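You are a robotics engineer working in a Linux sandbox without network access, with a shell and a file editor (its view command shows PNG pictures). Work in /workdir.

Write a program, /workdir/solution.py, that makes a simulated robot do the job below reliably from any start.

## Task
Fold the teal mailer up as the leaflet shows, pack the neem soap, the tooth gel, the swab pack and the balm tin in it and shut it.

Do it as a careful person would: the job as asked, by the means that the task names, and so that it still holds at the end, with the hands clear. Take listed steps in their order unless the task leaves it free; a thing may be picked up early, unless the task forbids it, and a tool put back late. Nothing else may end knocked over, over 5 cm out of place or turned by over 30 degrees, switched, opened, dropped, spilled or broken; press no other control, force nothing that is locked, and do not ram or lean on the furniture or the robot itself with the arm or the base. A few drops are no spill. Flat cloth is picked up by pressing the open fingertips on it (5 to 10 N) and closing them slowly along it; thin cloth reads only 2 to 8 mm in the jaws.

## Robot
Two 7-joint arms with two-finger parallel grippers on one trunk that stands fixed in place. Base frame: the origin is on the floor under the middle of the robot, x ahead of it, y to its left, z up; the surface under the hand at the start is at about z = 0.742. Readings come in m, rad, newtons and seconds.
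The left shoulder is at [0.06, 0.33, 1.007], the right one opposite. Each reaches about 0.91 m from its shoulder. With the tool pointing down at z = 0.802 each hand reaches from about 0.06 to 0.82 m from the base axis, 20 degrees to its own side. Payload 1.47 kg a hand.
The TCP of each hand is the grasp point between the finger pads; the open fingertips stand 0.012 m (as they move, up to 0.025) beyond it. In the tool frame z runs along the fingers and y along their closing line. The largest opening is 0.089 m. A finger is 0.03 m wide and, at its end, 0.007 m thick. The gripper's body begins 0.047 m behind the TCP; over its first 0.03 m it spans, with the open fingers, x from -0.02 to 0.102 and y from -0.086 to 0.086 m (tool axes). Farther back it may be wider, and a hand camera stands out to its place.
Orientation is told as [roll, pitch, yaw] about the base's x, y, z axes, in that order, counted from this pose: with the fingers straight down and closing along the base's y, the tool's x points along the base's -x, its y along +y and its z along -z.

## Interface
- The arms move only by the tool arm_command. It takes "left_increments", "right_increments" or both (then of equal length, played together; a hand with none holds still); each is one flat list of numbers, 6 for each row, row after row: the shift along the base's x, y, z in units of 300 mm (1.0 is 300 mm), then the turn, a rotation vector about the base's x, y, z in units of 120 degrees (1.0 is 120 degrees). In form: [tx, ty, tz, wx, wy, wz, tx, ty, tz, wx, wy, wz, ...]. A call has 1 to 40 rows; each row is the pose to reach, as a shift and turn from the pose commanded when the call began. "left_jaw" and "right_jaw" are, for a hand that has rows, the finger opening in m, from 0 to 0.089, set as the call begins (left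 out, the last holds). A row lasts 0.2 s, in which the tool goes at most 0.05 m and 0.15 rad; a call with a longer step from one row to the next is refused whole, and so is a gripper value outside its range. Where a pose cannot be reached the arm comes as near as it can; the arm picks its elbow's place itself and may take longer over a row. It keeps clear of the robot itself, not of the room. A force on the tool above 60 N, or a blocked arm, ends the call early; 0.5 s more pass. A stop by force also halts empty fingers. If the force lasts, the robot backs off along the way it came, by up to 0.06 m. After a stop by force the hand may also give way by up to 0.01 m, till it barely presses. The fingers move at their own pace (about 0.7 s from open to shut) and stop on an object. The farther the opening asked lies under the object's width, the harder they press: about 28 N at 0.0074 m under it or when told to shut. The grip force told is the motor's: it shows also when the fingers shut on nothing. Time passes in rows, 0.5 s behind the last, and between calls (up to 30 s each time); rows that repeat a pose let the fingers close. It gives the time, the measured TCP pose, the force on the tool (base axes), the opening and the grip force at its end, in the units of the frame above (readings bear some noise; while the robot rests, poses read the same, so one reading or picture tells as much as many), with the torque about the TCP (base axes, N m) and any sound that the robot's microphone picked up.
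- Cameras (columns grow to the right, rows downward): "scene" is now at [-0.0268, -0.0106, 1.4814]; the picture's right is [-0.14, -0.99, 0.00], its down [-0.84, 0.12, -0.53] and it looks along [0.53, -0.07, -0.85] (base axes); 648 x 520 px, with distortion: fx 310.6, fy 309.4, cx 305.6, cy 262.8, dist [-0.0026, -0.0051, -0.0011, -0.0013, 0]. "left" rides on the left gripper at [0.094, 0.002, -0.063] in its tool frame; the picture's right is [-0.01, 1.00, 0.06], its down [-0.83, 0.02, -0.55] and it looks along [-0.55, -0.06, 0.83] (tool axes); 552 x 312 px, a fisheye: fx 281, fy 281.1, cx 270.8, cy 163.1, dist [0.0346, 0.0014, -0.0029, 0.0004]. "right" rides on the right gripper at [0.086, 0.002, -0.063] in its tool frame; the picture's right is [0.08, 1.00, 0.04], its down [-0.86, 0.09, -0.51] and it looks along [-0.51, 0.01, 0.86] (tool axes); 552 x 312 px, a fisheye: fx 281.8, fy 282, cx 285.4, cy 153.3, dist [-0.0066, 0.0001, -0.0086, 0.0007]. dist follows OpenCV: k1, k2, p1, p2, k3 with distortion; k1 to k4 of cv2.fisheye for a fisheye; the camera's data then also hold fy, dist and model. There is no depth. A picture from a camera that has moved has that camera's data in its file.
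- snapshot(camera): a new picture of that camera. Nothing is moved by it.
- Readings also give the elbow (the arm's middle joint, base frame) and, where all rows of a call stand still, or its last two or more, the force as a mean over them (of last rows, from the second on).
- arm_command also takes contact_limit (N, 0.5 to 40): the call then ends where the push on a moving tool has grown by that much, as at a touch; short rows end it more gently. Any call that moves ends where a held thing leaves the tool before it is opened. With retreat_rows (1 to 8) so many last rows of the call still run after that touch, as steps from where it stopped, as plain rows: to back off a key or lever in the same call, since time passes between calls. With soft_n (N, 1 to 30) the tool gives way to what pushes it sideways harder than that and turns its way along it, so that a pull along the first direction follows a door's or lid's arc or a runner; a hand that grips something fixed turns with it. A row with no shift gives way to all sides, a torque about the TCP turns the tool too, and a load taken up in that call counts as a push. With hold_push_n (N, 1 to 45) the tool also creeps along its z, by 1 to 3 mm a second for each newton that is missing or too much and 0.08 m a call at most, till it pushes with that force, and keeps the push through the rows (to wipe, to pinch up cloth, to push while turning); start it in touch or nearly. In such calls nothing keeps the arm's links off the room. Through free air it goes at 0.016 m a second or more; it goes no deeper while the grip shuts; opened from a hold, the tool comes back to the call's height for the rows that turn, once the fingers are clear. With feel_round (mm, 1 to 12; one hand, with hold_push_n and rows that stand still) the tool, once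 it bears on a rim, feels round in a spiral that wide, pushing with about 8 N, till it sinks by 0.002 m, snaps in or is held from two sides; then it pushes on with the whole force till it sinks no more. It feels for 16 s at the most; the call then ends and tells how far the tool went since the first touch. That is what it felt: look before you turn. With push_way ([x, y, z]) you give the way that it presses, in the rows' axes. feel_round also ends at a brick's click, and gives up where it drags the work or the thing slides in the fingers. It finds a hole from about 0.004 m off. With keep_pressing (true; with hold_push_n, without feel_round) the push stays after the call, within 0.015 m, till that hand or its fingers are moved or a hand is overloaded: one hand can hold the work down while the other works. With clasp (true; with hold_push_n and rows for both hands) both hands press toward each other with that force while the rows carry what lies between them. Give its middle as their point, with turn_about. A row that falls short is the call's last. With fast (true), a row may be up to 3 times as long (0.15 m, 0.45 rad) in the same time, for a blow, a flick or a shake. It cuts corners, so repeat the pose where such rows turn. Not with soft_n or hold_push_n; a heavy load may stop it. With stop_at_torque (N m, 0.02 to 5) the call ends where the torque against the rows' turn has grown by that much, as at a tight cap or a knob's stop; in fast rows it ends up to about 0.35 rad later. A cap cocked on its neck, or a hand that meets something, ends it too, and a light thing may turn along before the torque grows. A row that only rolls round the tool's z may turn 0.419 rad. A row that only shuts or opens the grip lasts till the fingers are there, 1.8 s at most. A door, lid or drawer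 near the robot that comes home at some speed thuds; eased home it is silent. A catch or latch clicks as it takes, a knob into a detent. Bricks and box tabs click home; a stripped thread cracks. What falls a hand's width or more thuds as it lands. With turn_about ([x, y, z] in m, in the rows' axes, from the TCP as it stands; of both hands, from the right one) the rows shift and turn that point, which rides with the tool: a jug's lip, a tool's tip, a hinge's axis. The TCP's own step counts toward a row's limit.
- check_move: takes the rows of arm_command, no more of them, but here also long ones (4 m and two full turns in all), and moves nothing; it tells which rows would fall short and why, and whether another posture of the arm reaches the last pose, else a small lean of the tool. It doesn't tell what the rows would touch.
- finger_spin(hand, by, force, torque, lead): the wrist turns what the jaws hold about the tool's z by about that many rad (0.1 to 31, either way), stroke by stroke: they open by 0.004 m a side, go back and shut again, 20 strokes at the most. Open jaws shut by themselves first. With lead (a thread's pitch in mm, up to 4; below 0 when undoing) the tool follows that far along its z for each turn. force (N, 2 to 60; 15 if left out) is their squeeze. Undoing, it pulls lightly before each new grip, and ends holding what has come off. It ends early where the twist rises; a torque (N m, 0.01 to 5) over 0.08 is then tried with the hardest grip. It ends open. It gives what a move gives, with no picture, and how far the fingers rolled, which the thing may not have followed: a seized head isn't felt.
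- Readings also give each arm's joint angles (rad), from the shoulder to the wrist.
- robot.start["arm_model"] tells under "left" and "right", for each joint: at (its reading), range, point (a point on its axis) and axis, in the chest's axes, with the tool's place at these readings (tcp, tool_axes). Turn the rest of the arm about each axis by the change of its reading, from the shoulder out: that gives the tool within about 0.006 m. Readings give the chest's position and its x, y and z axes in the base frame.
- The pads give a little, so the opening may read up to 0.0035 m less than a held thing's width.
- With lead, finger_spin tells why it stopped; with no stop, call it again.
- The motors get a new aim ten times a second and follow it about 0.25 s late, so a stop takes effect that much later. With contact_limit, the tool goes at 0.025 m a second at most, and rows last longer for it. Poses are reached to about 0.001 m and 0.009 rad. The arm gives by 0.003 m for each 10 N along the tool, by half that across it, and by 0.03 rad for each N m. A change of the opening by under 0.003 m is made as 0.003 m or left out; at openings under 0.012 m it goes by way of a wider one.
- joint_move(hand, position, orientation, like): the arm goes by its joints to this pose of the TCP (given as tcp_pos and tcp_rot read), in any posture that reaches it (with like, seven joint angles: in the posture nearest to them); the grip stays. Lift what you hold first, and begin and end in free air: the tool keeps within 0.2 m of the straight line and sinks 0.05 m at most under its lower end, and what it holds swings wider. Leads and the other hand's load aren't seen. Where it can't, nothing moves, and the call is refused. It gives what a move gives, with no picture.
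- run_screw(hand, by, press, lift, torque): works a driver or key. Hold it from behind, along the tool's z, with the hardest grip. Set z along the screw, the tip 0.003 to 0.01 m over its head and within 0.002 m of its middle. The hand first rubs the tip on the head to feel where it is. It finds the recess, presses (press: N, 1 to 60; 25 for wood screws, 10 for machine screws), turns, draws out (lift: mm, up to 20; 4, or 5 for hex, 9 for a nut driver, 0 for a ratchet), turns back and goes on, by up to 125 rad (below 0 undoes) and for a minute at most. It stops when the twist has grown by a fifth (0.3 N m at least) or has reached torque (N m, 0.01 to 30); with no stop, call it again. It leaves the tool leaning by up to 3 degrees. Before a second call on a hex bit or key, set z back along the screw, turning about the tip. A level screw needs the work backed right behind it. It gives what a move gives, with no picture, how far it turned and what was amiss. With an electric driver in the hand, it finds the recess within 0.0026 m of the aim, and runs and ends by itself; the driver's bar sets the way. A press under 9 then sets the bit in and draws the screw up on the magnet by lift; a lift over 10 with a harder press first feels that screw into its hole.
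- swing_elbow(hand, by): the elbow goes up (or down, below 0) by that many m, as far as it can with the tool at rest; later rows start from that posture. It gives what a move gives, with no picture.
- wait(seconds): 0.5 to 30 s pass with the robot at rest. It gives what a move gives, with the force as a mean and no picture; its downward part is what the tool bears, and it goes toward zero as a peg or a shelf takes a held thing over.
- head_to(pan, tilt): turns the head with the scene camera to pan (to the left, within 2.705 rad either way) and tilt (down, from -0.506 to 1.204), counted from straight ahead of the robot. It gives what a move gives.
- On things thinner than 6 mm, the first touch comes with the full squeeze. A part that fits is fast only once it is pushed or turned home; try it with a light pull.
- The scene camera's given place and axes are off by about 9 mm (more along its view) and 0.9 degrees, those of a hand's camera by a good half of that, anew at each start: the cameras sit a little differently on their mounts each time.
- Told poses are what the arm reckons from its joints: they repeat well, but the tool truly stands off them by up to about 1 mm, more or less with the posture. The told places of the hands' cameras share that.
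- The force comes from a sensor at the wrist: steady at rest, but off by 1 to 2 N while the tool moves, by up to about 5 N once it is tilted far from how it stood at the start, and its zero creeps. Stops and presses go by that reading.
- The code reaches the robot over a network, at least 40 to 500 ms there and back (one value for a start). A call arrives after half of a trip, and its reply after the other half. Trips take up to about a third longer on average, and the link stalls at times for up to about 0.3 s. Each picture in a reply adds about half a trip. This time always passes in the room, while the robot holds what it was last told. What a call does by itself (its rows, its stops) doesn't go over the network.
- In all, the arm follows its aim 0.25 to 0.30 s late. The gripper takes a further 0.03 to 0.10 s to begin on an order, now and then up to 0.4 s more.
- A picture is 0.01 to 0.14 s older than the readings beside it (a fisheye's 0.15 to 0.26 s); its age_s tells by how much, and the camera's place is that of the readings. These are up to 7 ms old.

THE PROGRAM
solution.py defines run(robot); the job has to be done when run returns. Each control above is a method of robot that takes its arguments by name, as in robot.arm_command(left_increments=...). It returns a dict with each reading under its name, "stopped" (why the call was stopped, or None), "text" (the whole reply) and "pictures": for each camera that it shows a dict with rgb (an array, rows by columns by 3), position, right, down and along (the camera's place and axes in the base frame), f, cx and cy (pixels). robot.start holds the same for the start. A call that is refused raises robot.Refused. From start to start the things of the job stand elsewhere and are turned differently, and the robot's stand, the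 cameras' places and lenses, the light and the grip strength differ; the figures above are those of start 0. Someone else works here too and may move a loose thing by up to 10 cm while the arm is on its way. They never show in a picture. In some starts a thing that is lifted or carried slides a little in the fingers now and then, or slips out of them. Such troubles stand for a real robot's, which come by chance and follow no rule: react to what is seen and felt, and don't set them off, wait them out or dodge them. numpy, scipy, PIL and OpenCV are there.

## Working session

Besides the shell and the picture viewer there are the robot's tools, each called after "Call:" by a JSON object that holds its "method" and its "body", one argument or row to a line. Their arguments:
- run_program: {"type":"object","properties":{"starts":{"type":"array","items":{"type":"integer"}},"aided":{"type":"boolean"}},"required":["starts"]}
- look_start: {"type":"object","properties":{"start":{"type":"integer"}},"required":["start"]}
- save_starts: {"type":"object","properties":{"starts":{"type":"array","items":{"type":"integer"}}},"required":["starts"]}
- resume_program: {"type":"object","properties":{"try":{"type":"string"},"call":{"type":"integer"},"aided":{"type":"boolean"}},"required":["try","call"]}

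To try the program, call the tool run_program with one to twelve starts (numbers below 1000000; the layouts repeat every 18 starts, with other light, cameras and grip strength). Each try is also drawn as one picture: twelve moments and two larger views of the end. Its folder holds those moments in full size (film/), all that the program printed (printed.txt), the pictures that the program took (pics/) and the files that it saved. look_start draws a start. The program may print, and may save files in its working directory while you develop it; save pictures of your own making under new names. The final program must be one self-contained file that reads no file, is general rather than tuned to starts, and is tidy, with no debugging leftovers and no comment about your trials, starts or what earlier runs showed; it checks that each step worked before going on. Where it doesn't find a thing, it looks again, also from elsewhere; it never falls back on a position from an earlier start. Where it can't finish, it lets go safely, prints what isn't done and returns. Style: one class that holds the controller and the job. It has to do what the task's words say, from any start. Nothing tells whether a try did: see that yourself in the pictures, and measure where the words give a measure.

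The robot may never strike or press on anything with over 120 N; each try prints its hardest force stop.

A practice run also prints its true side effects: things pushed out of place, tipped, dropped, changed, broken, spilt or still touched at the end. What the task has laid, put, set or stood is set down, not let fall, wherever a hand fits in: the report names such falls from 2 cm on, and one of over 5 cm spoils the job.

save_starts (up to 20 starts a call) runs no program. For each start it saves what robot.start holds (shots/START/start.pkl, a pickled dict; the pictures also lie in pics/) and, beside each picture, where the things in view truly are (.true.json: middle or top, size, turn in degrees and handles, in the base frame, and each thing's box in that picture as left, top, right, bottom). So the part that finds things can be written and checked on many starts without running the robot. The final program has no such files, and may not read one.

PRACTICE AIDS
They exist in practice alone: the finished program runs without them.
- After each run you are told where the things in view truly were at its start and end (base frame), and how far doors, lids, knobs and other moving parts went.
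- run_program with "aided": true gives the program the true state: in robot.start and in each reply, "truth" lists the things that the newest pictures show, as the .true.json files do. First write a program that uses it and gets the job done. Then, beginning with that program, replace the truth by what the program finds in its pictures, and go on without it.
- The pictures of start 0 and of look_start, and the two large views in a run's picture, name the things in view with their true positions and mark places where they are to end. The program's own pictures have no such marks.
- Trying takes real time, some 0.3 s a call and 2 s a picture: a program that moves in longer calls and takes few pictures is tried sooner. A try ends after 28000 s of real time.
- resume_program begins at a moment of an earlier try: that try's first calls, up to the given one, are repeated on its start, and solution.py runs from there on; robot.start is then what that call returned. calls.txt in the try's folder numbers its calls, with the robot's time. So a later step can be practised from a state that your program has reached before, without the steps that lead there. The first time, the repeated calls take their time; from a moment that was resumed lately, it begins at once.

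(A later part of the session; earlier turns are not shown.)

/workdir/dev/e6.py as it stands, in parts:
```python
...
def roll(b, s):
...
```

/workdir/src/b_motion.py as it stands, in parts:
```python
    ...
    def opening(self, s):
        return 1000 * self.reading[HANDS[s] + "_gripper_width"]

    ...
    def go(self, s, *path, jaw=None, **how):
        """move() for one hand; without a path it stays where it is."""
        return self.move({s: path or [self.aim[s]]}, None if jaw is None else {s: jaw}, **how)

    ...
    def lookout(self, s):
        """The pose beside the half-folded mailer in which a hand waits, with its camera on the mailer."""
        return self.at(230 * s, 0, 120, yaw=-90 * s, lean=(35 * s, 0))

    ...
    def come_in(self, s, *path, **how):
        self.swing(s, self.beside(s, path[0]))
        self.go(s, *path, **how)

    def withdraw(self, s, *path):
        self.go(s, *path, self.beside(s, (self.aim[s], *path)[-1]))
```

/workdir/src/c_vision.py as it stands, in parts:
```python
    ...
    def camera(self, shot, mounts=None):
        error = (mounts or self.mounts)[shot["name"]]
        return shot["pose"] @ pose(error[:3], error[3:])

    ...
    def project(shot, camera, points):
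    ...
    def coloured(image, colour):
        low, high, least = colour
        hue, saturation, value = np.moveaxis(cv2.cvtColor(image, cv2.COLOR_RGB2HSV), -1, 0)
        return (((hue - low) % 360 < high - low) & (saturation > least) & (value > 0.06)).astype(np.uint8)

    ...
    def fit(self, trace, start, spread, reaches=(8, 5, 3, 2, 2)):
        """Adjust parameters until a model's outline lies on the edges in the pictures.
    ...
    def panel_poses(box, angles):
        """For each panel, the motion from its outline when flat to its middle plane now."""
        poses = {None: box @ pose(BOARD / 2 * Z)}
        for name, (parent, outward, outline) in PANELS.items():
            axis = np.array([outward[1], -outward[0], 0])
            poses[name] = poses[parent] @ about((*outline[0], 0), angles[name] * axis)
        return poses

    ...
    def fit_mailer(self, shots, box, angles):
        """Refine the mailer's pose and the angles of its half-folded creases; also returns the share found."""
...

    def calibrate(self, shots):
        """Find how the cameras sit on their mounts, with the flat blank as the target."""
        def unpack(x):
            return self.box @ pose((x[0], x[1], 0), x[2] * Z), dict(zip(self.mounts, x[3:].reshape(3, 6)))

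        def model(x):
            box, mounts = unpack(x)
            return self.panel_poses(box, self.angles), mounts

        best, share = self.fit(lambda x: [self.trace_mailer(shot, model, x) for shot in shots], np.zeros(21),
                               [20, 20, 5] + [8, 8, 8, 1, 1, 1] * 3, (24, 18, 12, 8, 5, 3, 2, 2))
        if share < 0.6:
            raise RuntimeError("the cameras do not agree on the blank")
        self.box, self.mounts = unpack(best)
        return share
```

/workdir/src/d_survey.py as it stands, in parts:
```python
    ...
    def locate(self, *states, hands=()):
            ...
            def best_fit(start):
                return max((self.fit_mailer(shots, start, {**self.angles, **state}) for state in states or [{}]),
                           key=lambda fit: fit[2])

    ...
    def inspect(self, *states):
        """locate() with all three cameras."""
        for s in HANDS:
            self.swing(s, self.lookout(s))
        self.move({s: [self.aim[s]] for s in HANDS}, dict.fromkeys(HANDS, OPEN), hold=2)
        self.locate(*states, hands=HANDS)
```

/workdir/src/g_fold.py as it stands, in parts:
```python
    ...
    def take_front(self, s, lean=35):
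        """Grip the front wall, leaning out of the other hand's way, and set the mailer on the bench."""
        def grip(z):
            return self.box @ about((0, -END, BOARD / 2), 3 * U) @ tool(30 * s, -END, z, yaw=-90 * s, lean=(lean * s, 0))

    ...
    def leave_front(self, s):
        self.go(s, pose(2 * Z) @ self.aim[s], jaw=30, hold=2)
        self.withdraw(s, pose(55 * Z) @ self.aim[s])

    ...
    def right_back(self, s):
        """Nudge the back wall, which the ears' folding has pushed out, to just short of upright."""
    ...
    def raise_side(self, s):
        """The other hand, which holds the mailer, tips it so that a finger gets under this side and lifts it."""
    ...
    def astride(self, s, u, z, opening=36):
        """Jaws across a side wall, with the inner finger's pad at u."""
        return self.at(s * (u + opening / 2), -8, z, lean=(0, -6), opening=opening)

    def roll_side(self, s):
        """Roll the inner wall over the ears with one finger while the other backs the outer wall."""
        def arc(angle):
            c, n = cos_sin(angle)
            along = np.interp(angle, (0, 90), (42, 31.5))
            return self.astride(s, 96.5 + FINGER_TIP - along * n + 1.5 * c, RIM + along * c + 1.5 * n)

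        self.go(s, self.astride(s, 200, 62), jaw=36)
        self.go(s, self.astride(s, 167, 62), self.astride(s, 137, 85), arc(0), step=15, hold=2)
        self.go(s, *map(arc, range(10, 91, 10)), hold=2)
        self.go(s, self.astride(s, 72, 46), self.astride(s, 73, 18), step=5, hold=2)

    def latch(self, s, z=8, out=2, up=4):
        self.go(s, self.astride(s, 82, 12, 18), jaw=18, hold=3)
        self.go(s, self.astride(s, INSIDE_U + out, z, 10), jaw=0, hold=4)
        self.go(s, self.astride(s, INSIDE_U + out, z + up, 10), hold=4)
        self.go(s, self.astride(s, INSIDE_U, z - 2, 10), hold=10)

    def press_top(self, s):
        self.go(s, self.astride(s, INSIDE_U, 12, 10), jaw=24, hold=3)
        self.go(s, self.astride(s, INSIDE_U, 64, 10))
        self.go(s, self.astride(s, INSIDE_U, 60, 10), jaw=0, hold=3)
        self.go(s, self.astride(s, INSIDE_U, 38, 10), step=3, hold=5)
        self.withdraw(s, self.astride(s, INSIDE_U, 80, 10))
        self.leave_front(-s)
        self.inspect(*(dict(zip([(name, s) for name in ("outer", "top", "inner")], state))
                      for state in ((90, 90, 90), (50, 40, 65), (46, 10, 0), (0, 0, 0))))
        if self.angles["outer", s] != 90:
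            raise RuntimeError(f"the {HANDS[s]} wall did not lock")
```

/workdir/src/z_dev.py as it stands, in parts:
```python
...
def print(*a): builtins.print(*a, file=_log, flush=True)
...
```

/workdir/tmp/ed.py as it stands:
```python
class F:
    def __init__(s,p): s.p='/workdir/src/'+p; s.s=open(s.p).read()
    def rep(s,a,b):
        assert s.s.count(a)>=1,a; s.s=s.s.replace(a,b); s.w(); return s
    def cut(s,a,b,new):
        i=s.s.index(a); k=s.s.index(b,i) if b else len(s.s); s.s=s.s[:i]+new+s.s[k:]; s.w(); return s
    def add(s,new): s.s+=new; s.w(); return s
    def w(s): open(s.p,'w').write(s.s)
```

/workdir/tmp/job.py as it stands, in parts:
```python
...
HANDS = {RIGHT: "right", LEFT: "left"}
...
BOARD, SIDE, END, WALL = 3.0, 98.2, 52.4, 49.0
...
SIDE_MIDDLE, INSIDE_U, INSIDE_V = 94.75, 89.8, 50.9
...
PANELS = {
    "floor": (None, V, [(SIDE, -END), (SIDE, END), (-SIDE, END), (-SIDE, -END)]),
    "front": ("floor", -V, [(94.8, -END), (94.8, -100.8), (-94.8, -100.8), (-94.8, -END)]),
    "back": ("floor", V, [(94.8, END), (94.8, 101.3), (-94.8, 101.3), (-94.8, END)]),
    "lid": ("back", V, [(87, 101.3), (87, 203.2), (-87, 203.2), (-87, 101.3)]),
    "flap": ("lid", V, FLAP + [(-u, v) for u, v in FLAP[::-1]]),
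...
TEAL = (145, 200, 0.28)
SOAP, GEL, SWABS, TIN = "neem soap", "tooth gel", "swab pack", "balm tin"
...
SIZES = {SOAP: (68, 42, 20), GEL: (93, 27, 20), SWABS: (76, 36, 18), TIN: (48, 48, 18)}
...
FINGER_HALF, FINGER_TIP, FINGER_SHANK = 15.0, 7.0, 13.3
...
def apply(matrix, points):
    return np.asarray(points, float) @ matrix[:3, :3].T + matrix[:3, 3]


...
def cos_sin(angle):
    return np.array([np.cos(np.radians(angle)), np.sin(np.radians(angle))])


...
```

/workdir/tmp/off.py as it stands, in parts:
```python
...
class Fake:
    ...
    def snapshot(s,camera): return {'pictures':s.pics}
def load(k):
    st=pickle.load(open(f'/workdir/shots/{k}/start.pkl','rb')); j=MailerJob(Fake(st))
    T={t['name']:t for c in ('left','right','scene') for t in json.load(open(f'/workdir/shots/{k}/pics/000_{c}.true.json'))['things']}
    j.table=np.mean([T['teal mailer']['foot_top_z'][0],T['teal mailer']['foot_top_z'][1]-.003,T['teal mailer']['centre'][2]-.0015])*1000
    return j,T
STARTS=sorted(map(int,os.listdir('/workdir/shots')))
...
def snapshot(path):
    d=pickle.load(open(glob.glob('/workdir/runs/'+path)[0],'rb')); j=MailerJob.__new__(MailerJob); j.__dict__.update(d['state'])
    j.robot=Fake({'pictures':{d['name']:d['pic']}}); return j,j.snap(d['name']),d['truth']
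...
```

View /workdir/tmp/a.png

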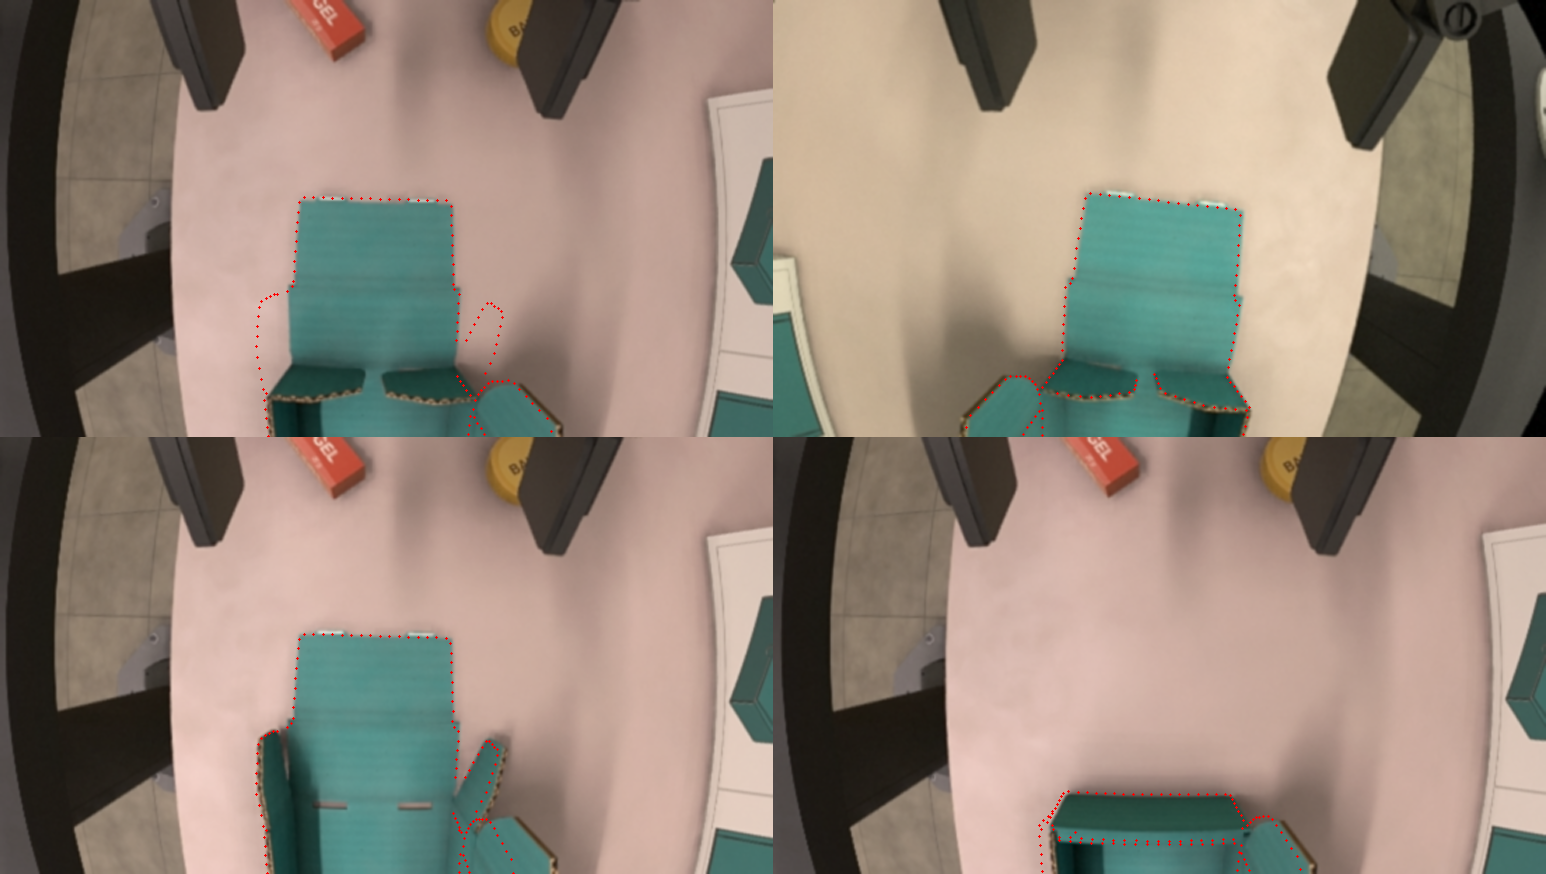

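```bash
cd /workdir
cat > tmp/p1.py <<'E'
import sys; sys.path.insert(0,'/workdir/tmp')
from ed import F
F('b_motion.py').rep('lean=(35 * s, 0))','lean=(60 * s, 0))')
F('c_vision.py').rep('''    def calibrate(''','''    def mismatch(self, shots, box, angles):
        """In how many pixels the mailer's silhouette and the teal of the pictures differ."""
        poses, count = self.panel_poses(box, angles), 0
        for shot in shots:
            silhouette = np.zeros(shot["rgb"].shape[:2], np.uint8)
            for name, (_, _, outline) in PANELS.items():
                corners = np.array([(u, v, 0) for u, v in outline])
                border = np.linspace(corners, np.roll(corners, -1, axis=0), 6, axis=1).reshape(-1, 3)
                pixels = self.project(shot, self.camera(shot), apply(poses[name], border))
                cv2.fillPoly(silhouette, [np.round(pixels).astype(np.int32)], 1)
            count += np.sum(silhouette != self.coloured(shot["rgb"], TEAL))
        return count

    def calibrate(''')
F('d_survey.py').rep('''                return max((self.fit_mailer(shots, start, {**self.angles, **state}) for state in states or [{}]),
                           key=lambda fit: fit[2])''','''                return min((self.fit_mailer(shots, start, {**self.angles, **state}) for state in states or [{}]),
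                           key=lambda fit: self.mismatch(shots, *fit[:2]))''')
F('g_fold.py').rep('BOARD / 2), 3 * U)','BOARD / 2), 2 * U)').cut('    def roll_side(','','''    def roll_side(self, s):
        """Roll the inner wall over the ears with one finger, then pinch it against the outer wall."""
        def arc(bend, outer=90):
            along = np.interp(bend, (0, 90), (42, 31.5))
            u, z = (SIDE, 1.5) + WALL * cos_sin(outer + 2) + along * cos_sin(outer + bend) + 1.5 * cos_sin(outer + bend - 90)
            return self.astride(s, u + FINGER_TIP, z)

        bent = int(np.clip(self.angles["top", s] + self.angles["inner", s] - 20, 0, 80))
        self.come_in(s, self.astride(s, 205, 62), jaw=36)
        self.go(s, *(arc(bent, outer) for outer in (42, 66, 90)), step=15, hold=2)
        self.go(s, *map(arc, [*range(bent + 10, 90, 10), 90]), hold=2)
        self.go(s, self.astride(s, 72, 46), self.astride(s, 73, 20), step=5, hold=2)
        # Backing off straightens a finger that friction has curled; the pinch needs it at the wall's foot.
        self.go(s, self.astride(s, 68, 24), step=5, hold=1)
        self.go(s, self.astride(s, 64, 10, 44), jaw=44, step=5, hold=1)
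        for width in (34, 26, 18):
            self.go(s, self.astride(s, 101 - width, 9, width), jaw=width, hold=2)
        self.go(s, self.astride(s, INSIDE_U + 1, 10, 10), jaw=0, hold=4)
        self.go(s, self.astride(s, INSIDE_U, 4, 10), hold=8)
        if self.opening(s) > 13:
            raise RuntimeError(f"the {HANDS[s]} wall did not roll over")

    def fold_side(self, s):
        """Raise and roll a side wall, and press it down until its tabs click into the floor."""
        creases = [(name, s) for name in ("outer", "top", "inner")]
        states = [dict(zip(creases, state)) for state in ((90, 90, 90), (50, 58, 45), (46, 10, 0), (0, 0, 0))]
        if self.angles["outer", s]:
            self.inspect(*states)
        self.take_front(-s)
        if self.angles["outer", s] < 35:
            self.raise_side(s)
            self.angles.update(states[2])
        if self.angles["outer", s] < 90:
            if self.angles["outer", -s] < 90:
                self.right_back(s)
            self.roll_side(s)
            self.go(s, self.astride(s, INSIDE_U, 12, 10), jaw=24, hold=3)
            self.go(s, self.astride(s, INSIDE_U, 64, 10))
        else:
            self.come_in(s, self.astride(s, INSIDE_U, 80, 10))
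        self.go(s, self.astride(s, INSIDE_U, 60, 10), jaw=0, hold=2)
        self.go(s, self.astride(s, INSIDE_U, 39, 10), step=3, hold=4)
        clicked = "click" in self.reading["text"]
        self.withdraw(s, self.astride(s, INSIDE_U, 80, 10))
        self.leave_front(-s)
        was_up = self.angles["outer", s] == 90
        self.inspect(*states)
        if self.angles["outer", s] < 90 or not (clicked or was_up):
            raise RuntimeError(f"the {HANDS[s]} wall did not lock")
''')
E
python3 tmp/p1.py; cat > tmp/t1.py <<'E'
import sys; sys.path.insert(0,'/workdir/tmp')
from off import *
for k in STARTS:
    j,T=load(k)
    S={n:np.round(np.array(T[n]['size'])*1000).astype(int) for n in SIZES if n in T}
    if len(S)==4 and k<26: print(k,*S.values(),S[SOAP][0]+S[SWABS][0],S[SOAP][0]+S[GEL][0], S[TIN][0]+S[SWABS][1])
for n,s in ((185,1),(185,-1),(208,-1)):
    sh=[snapshot(f'051_start0/s{n-2+i}_*')[1] for i in range(3)]; j=snapshot(f'051_start0/s{n}_*')[0]
    t=time.time()
    for f in (89,45,-15):
        for b in (89,45,-15):
            r=j.fit_mailer(sh,j.box,{**j.angles,('front ear',s):f,('back ear',s):b}); print(j.mismatch(sh,*r[:2]),end=' ')
    print(time.time()-t)
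E
python3 tmp/t1.py
```

```text
0 [64 40 21] [87 26 21] [73 34 17] [49 49 19] 137 151 83
1 [73 45 20] [86 25 21] [72 34 18] [47 47 17] 145 159 81
2 [66 41 20] [95 28 20] [71 34 19] [46 46 19] 137 161 80
3 [70 44 19] [89 26 20] [82 39 18] [48 48 19] 152 159 87
4 [66 41 19] [100  29  19] [77 37 19] [48 48 19] 143 166 85
5 [69 43 20] [94 28 19] [79 38 19] [50 50 19] 148 163 88
6 [64 39 20] [90 26 21] [73 35 19] [47 47 18] 137 154 82
7 [66 41 20] [87 26 19] [77 37 18] [50 50 19] 143 153 87
8 [70 43 20] [92 27 21] [79 38 18] [45 45 18] 149 162 83
9 [67 41 20] [93 27 19] [70 33 19] [48 48 18] 137 160 81
10 [63 39 19] [94 28 22] [79 37 18] [47 47 19] 142 157 84
11 [69 42 19] [86 25 20] [80 38 17] [45 45 17] 149 155 83
12 [66 41 20] [97 28 20] [71 34 17] [52 52 18] 137 163 86
13 [64 40 20] [91 27 19] [73 35 17] [46 46 19] 137 155 81
14 [68 42 21] [92 27 21] [74 35 19] [47 47 18] 142 160 82
15 [67 41 19] [98 29 19] [71 34 17] [51 51 17] 138 165 85
16 [65 40 19] [94 28 20] [77 36 19] [45 45 18] 142 159 81
17 [69 43 19] [95 28 19] [77 36 18] [50 50 17] 146 164 86
18 [64 40 21] [87 26 21] [73 34 17] [49 49 19] 137 151 83
19 [73 45 20] [86 25 21] [72 34 18] [47 47 17] 145 159 81
23 [69 43 20] [94 28 19] [79 38 19] [50 50 19] 148 163 88
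24 [64 39 20] [90 26 21] [73 35 19] [47 47 18] 137 154 82
25 [66 41 20] [87 26 19] [77 37 18] [50 50 19] 143 153 87
10390 10382 11537 10271 10328 11487 11377 11371 12552 2.4867427349090576
14092 14075 13151 14084 14061 13147 13457 13410 12508 2.3492329120635986
10356 10435 11652 10302 10412 11613 11525 11626 12850 2.417903423309326
```

```bash
cd /workdir && for d in runs/0{29,30,31,32,33,34,35,36,37,38}*; do echo "== $d"; awk '/^def run/,0' $d/solution.py | tail -n +2 | cut -c1-210 | tail -8; done 2>/dev/null | head -90
```

```text
== runs/029_start0
    b = Ex2(robot); P = b.P
    b.frame([0.431, 0.001], -90, ZT); b.n = 131
    mv(b, -1, None, 28, hold=2)
    b.go(left=[P(-94.75, -15, 65, w=28), P(-120, -30, 100, w=28)], right=P(170, -20, 130))
    take(b, -1); flap(b, 1); wing(b, 1); b.look('scene')
== runs/030_start0
    b = Ex2(robot); P = b.P
    b.frame([0.431, 0.001], -90, ZT); b.n = 159
    mv(b, 1, b.shift(b.cmd['right'], u=40, z=60))
    leave(b, -1); take(b, 1)
    b.place('left', P(-170, 100, 104, yaw=90, lu=-89))
    wing(b, -1, 23); pin(b, -1); leave(b, 1); shut(b, 1); b.look('scene')
== runs/031_start0
    s = -1
    mv(b, s, GripP(b, s, 26, 86), 30, hold=2); b.st('c')
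    mv(b, s, GripP(b, s, 80, 86)); b.st('d')
    mv(b, s, b.shift(GripP(b, s, 110, 86), u=130 * s)); b.st('e')
    take(b, 1)
    if b.last['right_gripper_width'] < 0.002: return
    b.place('left', P(-170, 100, 104, yaw=90, lu=-89))
    wing(b, -1, 23); pin(b, -1); leave(b, 1); shut(b, 1); b.look('scene')
== runs/032_start0
    for hold, pw in ((2, 23), (25, 23), (39, 23)):
        mv(b, s, [Q(115, 58, 62)], step=0.02); b.st('out')
        mv(b, s, [Q(115, 30)], w, hold=2)
        mv(b, s, [Q(46, 29)], step=0.008)
        mv(b, s, Q(46, pw - 1.5, pw), pw, hold=hold); b.st('pinch')
        out()
    mv(b, s, [Q(135, 58, 62)], step=0.02); b.st('out')
    b.last = robot.wait(seconds=20); b.n += 1; b.st('waited')
== runs/033_start0
    b = Ex2(robot); P = b.P; s = -1
    b.frame([0.431, 0.001], -90, ZT); b.n = 195
    mv(b, -1, b.shift(b.cmd['left'], u=-50, z=40))
    pin(b, -1); leave(b, 1); shut(b, 1); b.look('scene')
== runs/034_start0
    mv(b, s, b.up('right', 50), step=0.01, hold=3); b.st('up'); b.look('right')
    def C(v, z, w): return P(0, v + w / 2, z, yaw=90 * s, w=w)
    mv(b, s, C(-35, 120, 0), 0, hold=2)
    for z in (80, 65, 56, 52, 48, 42):
        mv(b, s, C(-35, z, 0), step=0.004, hold=3); b.st(f'z{z}')
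    mv(b, s, C(-35, 42, 0), hold=20)
    mv(b, s, C(-35, 120, 0), hold=10); b.st('up'); b.look(HN[s])
    b.last = robot.wait(seconds=10); b.n += 1; b.st('waited')
== runs/035_start0
    mv(b, s, b.up('right', 50), step=0.01, hold=3); b.st('up'); b.look('right')
    def C(v, z, w): return P(0, v + w / 2, z, yaw=90 * s, w=w)
    mv(b, s, b.up('right', 40)); mv(b, s, C(-35, 150, 0), 0, hold=2)
    for z in (80, 65, 56, 52, 48, 42):
        mv(b, s, C(-35, z, 0), step=0.004, hold=3); b.st(f'z{z}')
    mv(b, s, C(-35, 42, 0), hold=20)
    mv(b, s, C(-35, 120, 0), hold=10); b.st('up'); b.look(HN[s])
    b.last = robot.wait(seconds=10); b.n += 1; b.st('waited')
== runs/036_start0
    b = Ex2(robot); P = b.P
    b.frame([0.431, 0.001], -90, ZT); b.n = 195
    try:
        mv(b, -1, b.shift(b.cmd['left'], u=-70, z=40))
        stop(b, -1); leave(b, 1); lower(b, 1); tuck(b, 1); home(b, 1)
    except SystemExit: pass
== runs/037_start0
    b = Ex2(robot); P = b.P
    b.frame([0.431, 0.001], -90, ZT); b.n = 195
    try:
        mv(b, -1, b.shift(b.cmd['left'], u=-70, z=40))
        leave(b, 1); lower(b, 1); mv(b, 1, P(120, -40, 190, yaw=-90)); stop(b, -1); tuck(b, 1); home(b, 1)
    except SystemExit: pass
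== runs/038*
```

```bash
cd /workdir && awk '/^def GripP/,/^def [a-z]*ear/' runs/037_start0/solution.py | head -16; grep -E "^[0-9]+ ?(flap|dwell|back|open|out|behind|A[0-9]|u[0-9]|pinch)|flap|A[369]0" runs/029_start0/printed.txt | cut -c1-200 | head -20; cut -c1-190 runs/037_start0/printed.txt | head -40
```

```text
def GripP(b, s, z=24, th=86):
    return b.about(b.P(30 * s, -52.4, z, yaw=-90 * s, lu=35 * s), (0, -52.4, 1.5), (1, 0, 0), 90 - th)
def take(b, s):
    b.place(HN[s], b.shift(GripP(b, s, 110, 86), u=40 * s))
    mv(b, s, GripP(b, s, 70, 86), 36)
    mv(b, s, GripP(b, s, 26, 86), step=0.02)
    mv(b, s, None, 0, hold=3)
    mv(b, s, GripP(b, s, 24, 86), hold=2); b.st('grip')
def leave(b, s):
    mv(b, s, GripP(b, s, 26, 86), 30, hold=2)
    mv(b, s, [GripP(b, s, 80, 86), b.shift(GripP(b, s, 110, 86), u=130 * s)])
def ears(b, s):
```

```bash
cd /workdir && ls runs/037_start0; cut -c1-200 runs/029_start0/log.txt | tail -n 18; cut -c1-190 runs/037_start0/log.txt | head -30
```

```text
calls.txt
film
film.png
hist.pkl
log.txt
pics
printed.txt
solution.py
   NEAR right [-1.52  2.06  1.24  2.43 -0.83  0.65 -3.06]
   TEXT ['right hand out of reach, approached as far as the arm can: row 1 (row 1: joint 2, 7 at its end (1 is at the shoulder); short by 0.005 m and 0.105 rad)']
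   SHORT right 8.2 0.324 [-1.52, 2.058, 1.241, 2.431, -0.827, 0.646, -3.061]
[146 back] L[-29.0,-52.6,25.7] F[0.9,1.8,3.6] w3.2 R[67.0,20.1,146.8] F[0.4,-2.7,1.5] w3.2 M[1, 1, 3] y0 t1 BW=89 FW=88 Lfe=89 Liw=92 Low=89 Lwt=88 Rwg=9 Rwt=92 TUCK=103
   NEAR right [-1.52  2.06  1.24  2.43 -0.83  0.65 -3.07]
[147 open] L[-29.1,-52.7,25.6] F[0.8,1.8,4.1] w3.2 R[66.1,20.6,147.6] F[-0.0,-1.9,3.1] w20.3 M[0, 1, 3] y0 t1 BW=89 FW=87 LID=1 Lfe=89 Liw=92 Low=89 Lwt=88 Rwg=9 Rwt=92 TUCK=88
[148 out] L[-29.2,-53.3,25.5] F[0.1,0.3,4.8] w2.9 R[149.0,20.4,156.6] F[-0.2,-1.1,1.5] w20.0 M[1, 0, 4] y0 t3 BW=89 FW=89 LID=2 Lfe=89 Liw=92 Low=89 Lwt=88 Rwg=9 Rwt=92
[149 behind] L[-29.2,-53.5,25.5] F[0.6,0.5,4.1] w2.9 R[120.1,100.5,104.5] F[-0.2,-1.2,2.3] w40.0 M[1, 0, 4] y0 t3 BW=89 FW=89 LID=2 Lfe=89 Liw=92 Low=89 Lwt=88 Rbe=89 Rwg=9 Rwt=92
[150 A30] L[-29.4,-53.6,25.5] F[-0.1,-0.0,5.0] w2.9 R[117.3,66.6,104.4] F[1.9,-0.6,1.6] w40.0 M[0, 0, 5] y0 t3 FW=89 Lfe=89 Liw=92 Low=89 Lwt=88 Rbe=89 Riw=87 Row=89 Rwg=17 Rwt=92
[151 A60] L[-30.5,-53.2,25.4] F[-1.8,-0.5,5.3] w3.2 R[106.3,54.1,104.5] F[2.9,-0.3,1.5] w40.0 M[-1, 1, 5] y1 t4 FW=90 Lfe=89 Liw=92 Low=89 Lwt=88 Rbe=89 Riw=87 Row=89 Rwg=44 Rwt=92
[152 A90] L[-30.6,-52.9,25.4] F[-1.8,-0.1,5.1] w3.2 R[88.4,47.8,104.0] F[2.6,-1.2,1.1] w40.0 M[-1, 1, 5] y1 t4 FW=90 Lfe=89 Liw=92 Low=89 Lwt=88 Rbe=89 Riw=87 Row=89 Rwg=84 Rwt=92
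[153 u70] L[-30.7,-52.8,25.4] F[-2.0,0.3,5.2] w3.2 R[70.0,46.0,104.3] F[1.6,-1.7,1.4] w40.0 M[-1, 1, 5] y1 t3 FW=90 Lfe=89 Liw=92 Low=89 Lwt=88 Rbe=89 Riw=87 Row=89 Rwg=124 Rwt=92
[154 u46] L[-30.7,-52.7,25.4] F[-1.8,0.6,5.1] w3.2 R[45.6,45.7,104.0] F[0.4,-2.3,1.5] w40.0 M[-1, 1, 4] y1 t2 FW=89 LID=-2 Lfe=89 Liw=92 Low=89 Lwt=88 Rbe=89 Riw=87 Rwg=140 Rwt=92
[155 pinch] L[-30.2,-52.8,25.3] F[-1.2,0.9,4.7] w3.2 R[45.1,44.9,104.5] F[-0.3,-2.3,1.6] w22.0 M[-1, 1, 4] y1 t2 FW=88 LID=-2 Lfe=89 Liw=92 Low=89 Lwt=88 Rbe=89 Riw=87 Rwg=152 Rwt=92
   look right M[-1, 1, 4] y1 t2 FW=88 LID=-2 Lfe=89 Liw=92 Low=89 Lwt=88 Rbe=89 Riw=87 Rwg=152 Rwt=92
[157 out] L[-29.2,-53.2,25.4] F[0.5,0.5,4.1] w2.9 R[129.8,43.4,104.4] F[0.1,-1.3,1.4] w40.0 M[1, 0, 4] y0 t3 FW=89 Lbe=89 Lfe=89 Liw=92 Low=89 Lwt=88 Rbe=89 Row=89 Rwg=89 Rwt=92
   look right M[1, 0, 4] y0 t3 FW=89 Lfe=89 Liw=92 Low=89 Lwt=88 Rbe=89 Riw=87 Row=89 Rwg=89 Rwt=92
   look scene M[1, 0, 4] y0 t3 FW=89 Lfe=89 Liw=92 Low=89 Lwt=88 Rbe=89 Riw=87 Row=89 Rwg=89 Rwt=92
[202 on top] L[-205.4,28.0,143.7] F[-0.2,0.2,0.0] w62.5 R[-0.2,50.6,155.9] F[-0.1,-1.3,6.2] w40.0 M[1, -1, 2] y0 t0 BW=90 FW=89 LID=2 Liw=92 Low=89 Lwg=89 Lwt=88 Rwg=89 Rwt=92 TUCK=78
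[203 lid15] L[-205.4,28.0,143.7] F[-0.3,0.3,0.0] w62.5 R[-0.1,25.3,150.3] F[-0.3,0.4,3.6] w40.0 M[1, -1, 2] y0 t0 BW=92 FW=89 LID=14 Liw=92 Low=89 Lwg=89 Lwt=88 Rwg=89 Rwt=92 TUCK=74
[204 lid30] L[-205.4,28.0,143.7] F[-0.3,0.3,0.0] w62.5 R[0.4,0.7,140.3] F[-0.3,0.2,3.7] w40.0 M[1, -1, 2] y0 t0 BW=92 FW=89 LID=28 Liw=92 Lwg=89 Lwt=88 Riw=87 Rwg=89 Rwt=92 TUCK=61
[205 lid45] L[-205.4,28.0,143.7] F[-0.3,0.2,0.0] w62.5 R[0.2,-20.8,123.4] F[-0.3,-0.1,3.0] w40.0 M[1, -1, 2] y0 t0 BW=92 FW=89 LID=44 Liw=92 Lwg=89 Lwt=88 Riw=87 Rwg=89 Rwt=92 TUCK=59
[206 lid60] L[-205.4,28.0,143.7] F[-0.3,0.2,0.0] w62.5 R[0.8,-36.9,101.5] F[-0.6,-0.1,2.1] w40.0 M[1, -1, 2] y0 t0 BW=92 FW=89 LID=59 Lfe=89 Lwg=89 Lwt=88 Rfe=89 Rwg=89 Rwt=92 TUCK=57
[207 lid75] L[-205.4,28.0,143.7] F[-0.2,0.2,0.1] w62.5 R[0.1,-47.0,76.5] F[0.6,-0.1,1.8] w40.0 M[1, -1, 2] y0 t0 BW=92 FW=89 LID=74 Lfe=89 Lwg=89 Lwt=88 Rfe=89 Rwg=89 Rwt=92 TUCK=57
[209 free] L[-205.5,28.1,143.7] F[-0.3,0.4,0.2] w62.5 R[-0.2,-14.3,162.5] F[0.3,-0.5,0.6] w40.0 M[1, -1, 2] y0 t0 BW=92 FW=89 LID=45 Liw=92 Low=89 Lwg=89 Lwt=88 Rwg=89 Rwt=92 TUCK=57
[212 stop] L[-0.3,67.6,18.0] F[-0.3,0.3,0.2] w59.2 R[119.9,-39.8,190.2] F[0.1,-0.4,0.3] w40.0 M[1, -1, 2] y0 t0 BW=92 LID=45 Liw=92 Low=89 Lwg=89 Lwt=88 Riw=87 Row=89 Rwg=89 Rwt=92
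[214 ready] L[-0.3,67.7,18.1] F[-0.3,0.5,0.3] w59.2 R[-0.0,-33.7,89.7] F[0.0,-0.1,0.5] w88.0 M[1, -1, 2] y0 t0 BW=92 FW=89 LID=46 Liw=92 Lwg=89 Lwt=88 Riw=87 Rwg=89 Rwt=92 TUCK=57
STOPPED stopped in row 5 (right hand): the held thing left the tool; the comma
[216 pinch] L[-0.9,71.2,18.8] F[0.0,3.6,-1.1] w59.2 R[-0.6,-15.2,84.9] F[0.1,-4.1,3.9] w42.5 M[0, 2, 7] y0 t6 BW=91 FW=89 LID=62 Liw=92 Lwg=89 Lwt=88 Riw=87 Rwg=89 Rwt=92 TUCK=101
[217 th60] L[-0.9,71.1,19.2] F[-0.2,3.3,-0.2] w59.2 R[-0.4,-19.2,77.1] F[-0.1,-5.0,3.4] w42.5 M[0, 2, 5] y0 t3 BW=90 FW=90 LID=66 Lfe=89 Liw=92 Lwg=89 Lwt=88 Rwg=89 Rwt=92 TUCK=101
[218 th65] L[-0.8,71.1,19.4] F[-0.2,3.4,0.0] w59.2 R[-0.2,-21.3,70.4] F[0.7,-4.7,2.5] w41.9 M[0, 2, 5] y0 t3 BW=90 FW=90 LID=70 Lfe=89 Liw=92 Lwg=89 Lwt=88 Rwg=89 Rwt=92 TUCK=102
[219 th70] L[-1.0,71.4,19.5] F[-0.3,3.7,0.3] w59.2 R[-0.1,-22.4,64.0] F[-0.2,-5.1,2.1] w41.9 M[0, 3, 4] y0 t2 BW=90 FW=90 LID=74 Lfe=89 Lwg=89 Lwt=88 Rfe=89 Rwg=89 Rwt=92 TUCK=103
[220 th73] L[-1.1,71.6,19.6] F[-0.4,4.0,0.4] w59.2 R[-0.6,-23.7,59.9] F[-0.1,-5.2,2.4] w41.9 M[0, 4, 2] y0 t0 BW=90 FW=90 LID=74 Lfe=89 Lwg=89 Lwt=88 Rfe=89 Rwg=89 Rwt=92 TUCK=103
   look right M[0, 4, 2] y0 t0 BW=90 FW=90 LID=74 Lfe=89 Liw=92 Lwg=89 Lwt=88 Rfe=89 Rwg=89 Rwt=92 TUCK=103
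[222 opened] L[-0.8,69.9,18.7] F[-0.4,0.2,0.2] w59.2 R[0.6,-33.4,54.8] F[0.5,-0.5,0.3] w69.7 M[0, 0, 2] y0 t0 BW=90 FW=89 LID=74 Lfe=89 Lwg=89 Lwt=88 Rfe=89 Riw=87 Rwg=89 Rwt=92 TUCK=100
[223 up] L[-0.8,69.9,18.7] F[-0.4,0.2,0.2] w59.2 R[0.5,-33.9,144.5] F[0.4,-0.5,0.2] w69.7 M[0, 0, 2] y0 t0 BW=90 LID=74 Liw=92 Low=89 Lwg=89 Lwt=88 Riw=87 Row=89 Rwg=89 Rwt=92 TUCK=100
   look right M[0, 0, 2] y0 t0 BW=90 LID=74 Liw=92 Low=89 Lwg=89 Lwt=88 Riw=87 Rwg=89 Rwt=92 TUCK=100
[226 z80] L[-0.8,69.9,18.7] F[-0.5,0.2,0.1] w59.2 R[0.5,-34.8,79.0] F[-0.0,-0.5,0.2] w0.0 M[0, 0, 2] y0 t0 BW=90 FW=89 LID=74 Liw=92 Lwg=89 Lwt=88 Riw=87 Rwg=89 Rwt=92 TUCK=100
[227 z65] L[-0.8,69.9,18.7] F[-0.5,0.2,0.1] w59.2 R[0.1,-34.7,64.7] F[-0.0,-0.6,2.4] w0.0 M[0, 0, 2] y0 t0 BW=90 FW=89 LID=82 Lfe=89 Lwg=89 Lwt=88 Rfe=89 Rwg=89 Rwt=92 TUCK=96
[228 z56] L[-0.8,69.9,18.7] F[-0.5,0.2,0.1] w59.2 R[0.1,-34.9,55.8] F[0.4,-0.5,1.2] w0.0 M[0, 0, 2] y0 t0 BW=90 FW=89 LID=87 Lfe=89 Lwg=89 Lwt=88 Rfe=89 Rwg=89 Rwt=92 TUCK=92
[229 z52] L[-0.8,69.9,18.7] F[-0.5,0.2,0.1] w59.2 R[0.8,-34.4,51.6] F[-0.1,-0.4,2.1] w0.0 M[0, 0, 2] y0 t0 BW=90 FW=89 LID=90 Lfe=89 Lwg=89 Lwt=88 Rfe=89 Rwg=89 Rwt=92 TUCK=90
[230 z48] L[-0.8,69.8,18.7] F[-0.5,0.2,0.1] w59.2 R[0.1,-34.5,48.6] F[0.3,-0.7,3.0] w0.0 M[0, 0, 2] y0 t0 BW=91 FW=89 LID=92 Lfe=89 Lwg=89 Lwt=88 Rfe=89 Rwg=89 Rwt=92 TUCK=88
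[231 z42] L[-0.8,69.7,18.8] F[-0.5,0.2,0.1] w59.2 R[-0.7,-34.0,47.9] F[2.7,-4.0,14.1] w0.0 M[0, 0, 2] y0 t0 BW=91 FW=89 LID=92 Lfe=89 Liw=92 Lwg=89 Lwt=88 Rwg=89 Rwt=92 TUCK=88
[233 up] L[-0.7,69.8,18.7] F[-0.3,0.3,0.0] w59.2 R[0.9,-34.8,118.7] F[0.2,-0.6,0.2] w0.0 M[0, 0, 2] y0 t0 BW=91 FW=89 LID=92 Liw=92 Low=89 Lwg=89 Lwt=88 Riw=87 Rwg=89 TUCK=88
   look right M[0, 0, 2] y0 t0 BW=91 FW=89 LID=92 Liw=92 Low=89 Lwg=89 Lwt=88 Riw=87 Rwg=89 Rwt=92 TUCK=88
[235 waited] L[-0.7,69.8,18.7] F[-0.3,0.3,0.0] w59.2 R[0.9,-34.8,118.7] F[0.0,-0.5,0.2] w0.0 M[0, 0, 2] y0 t0 BW=91 FW=89 LID=92 Liw=92 Low=89 Lwg=89 Lwt=88 Riw=87 Rwg=89 Rwt=92 TUCK=88
```

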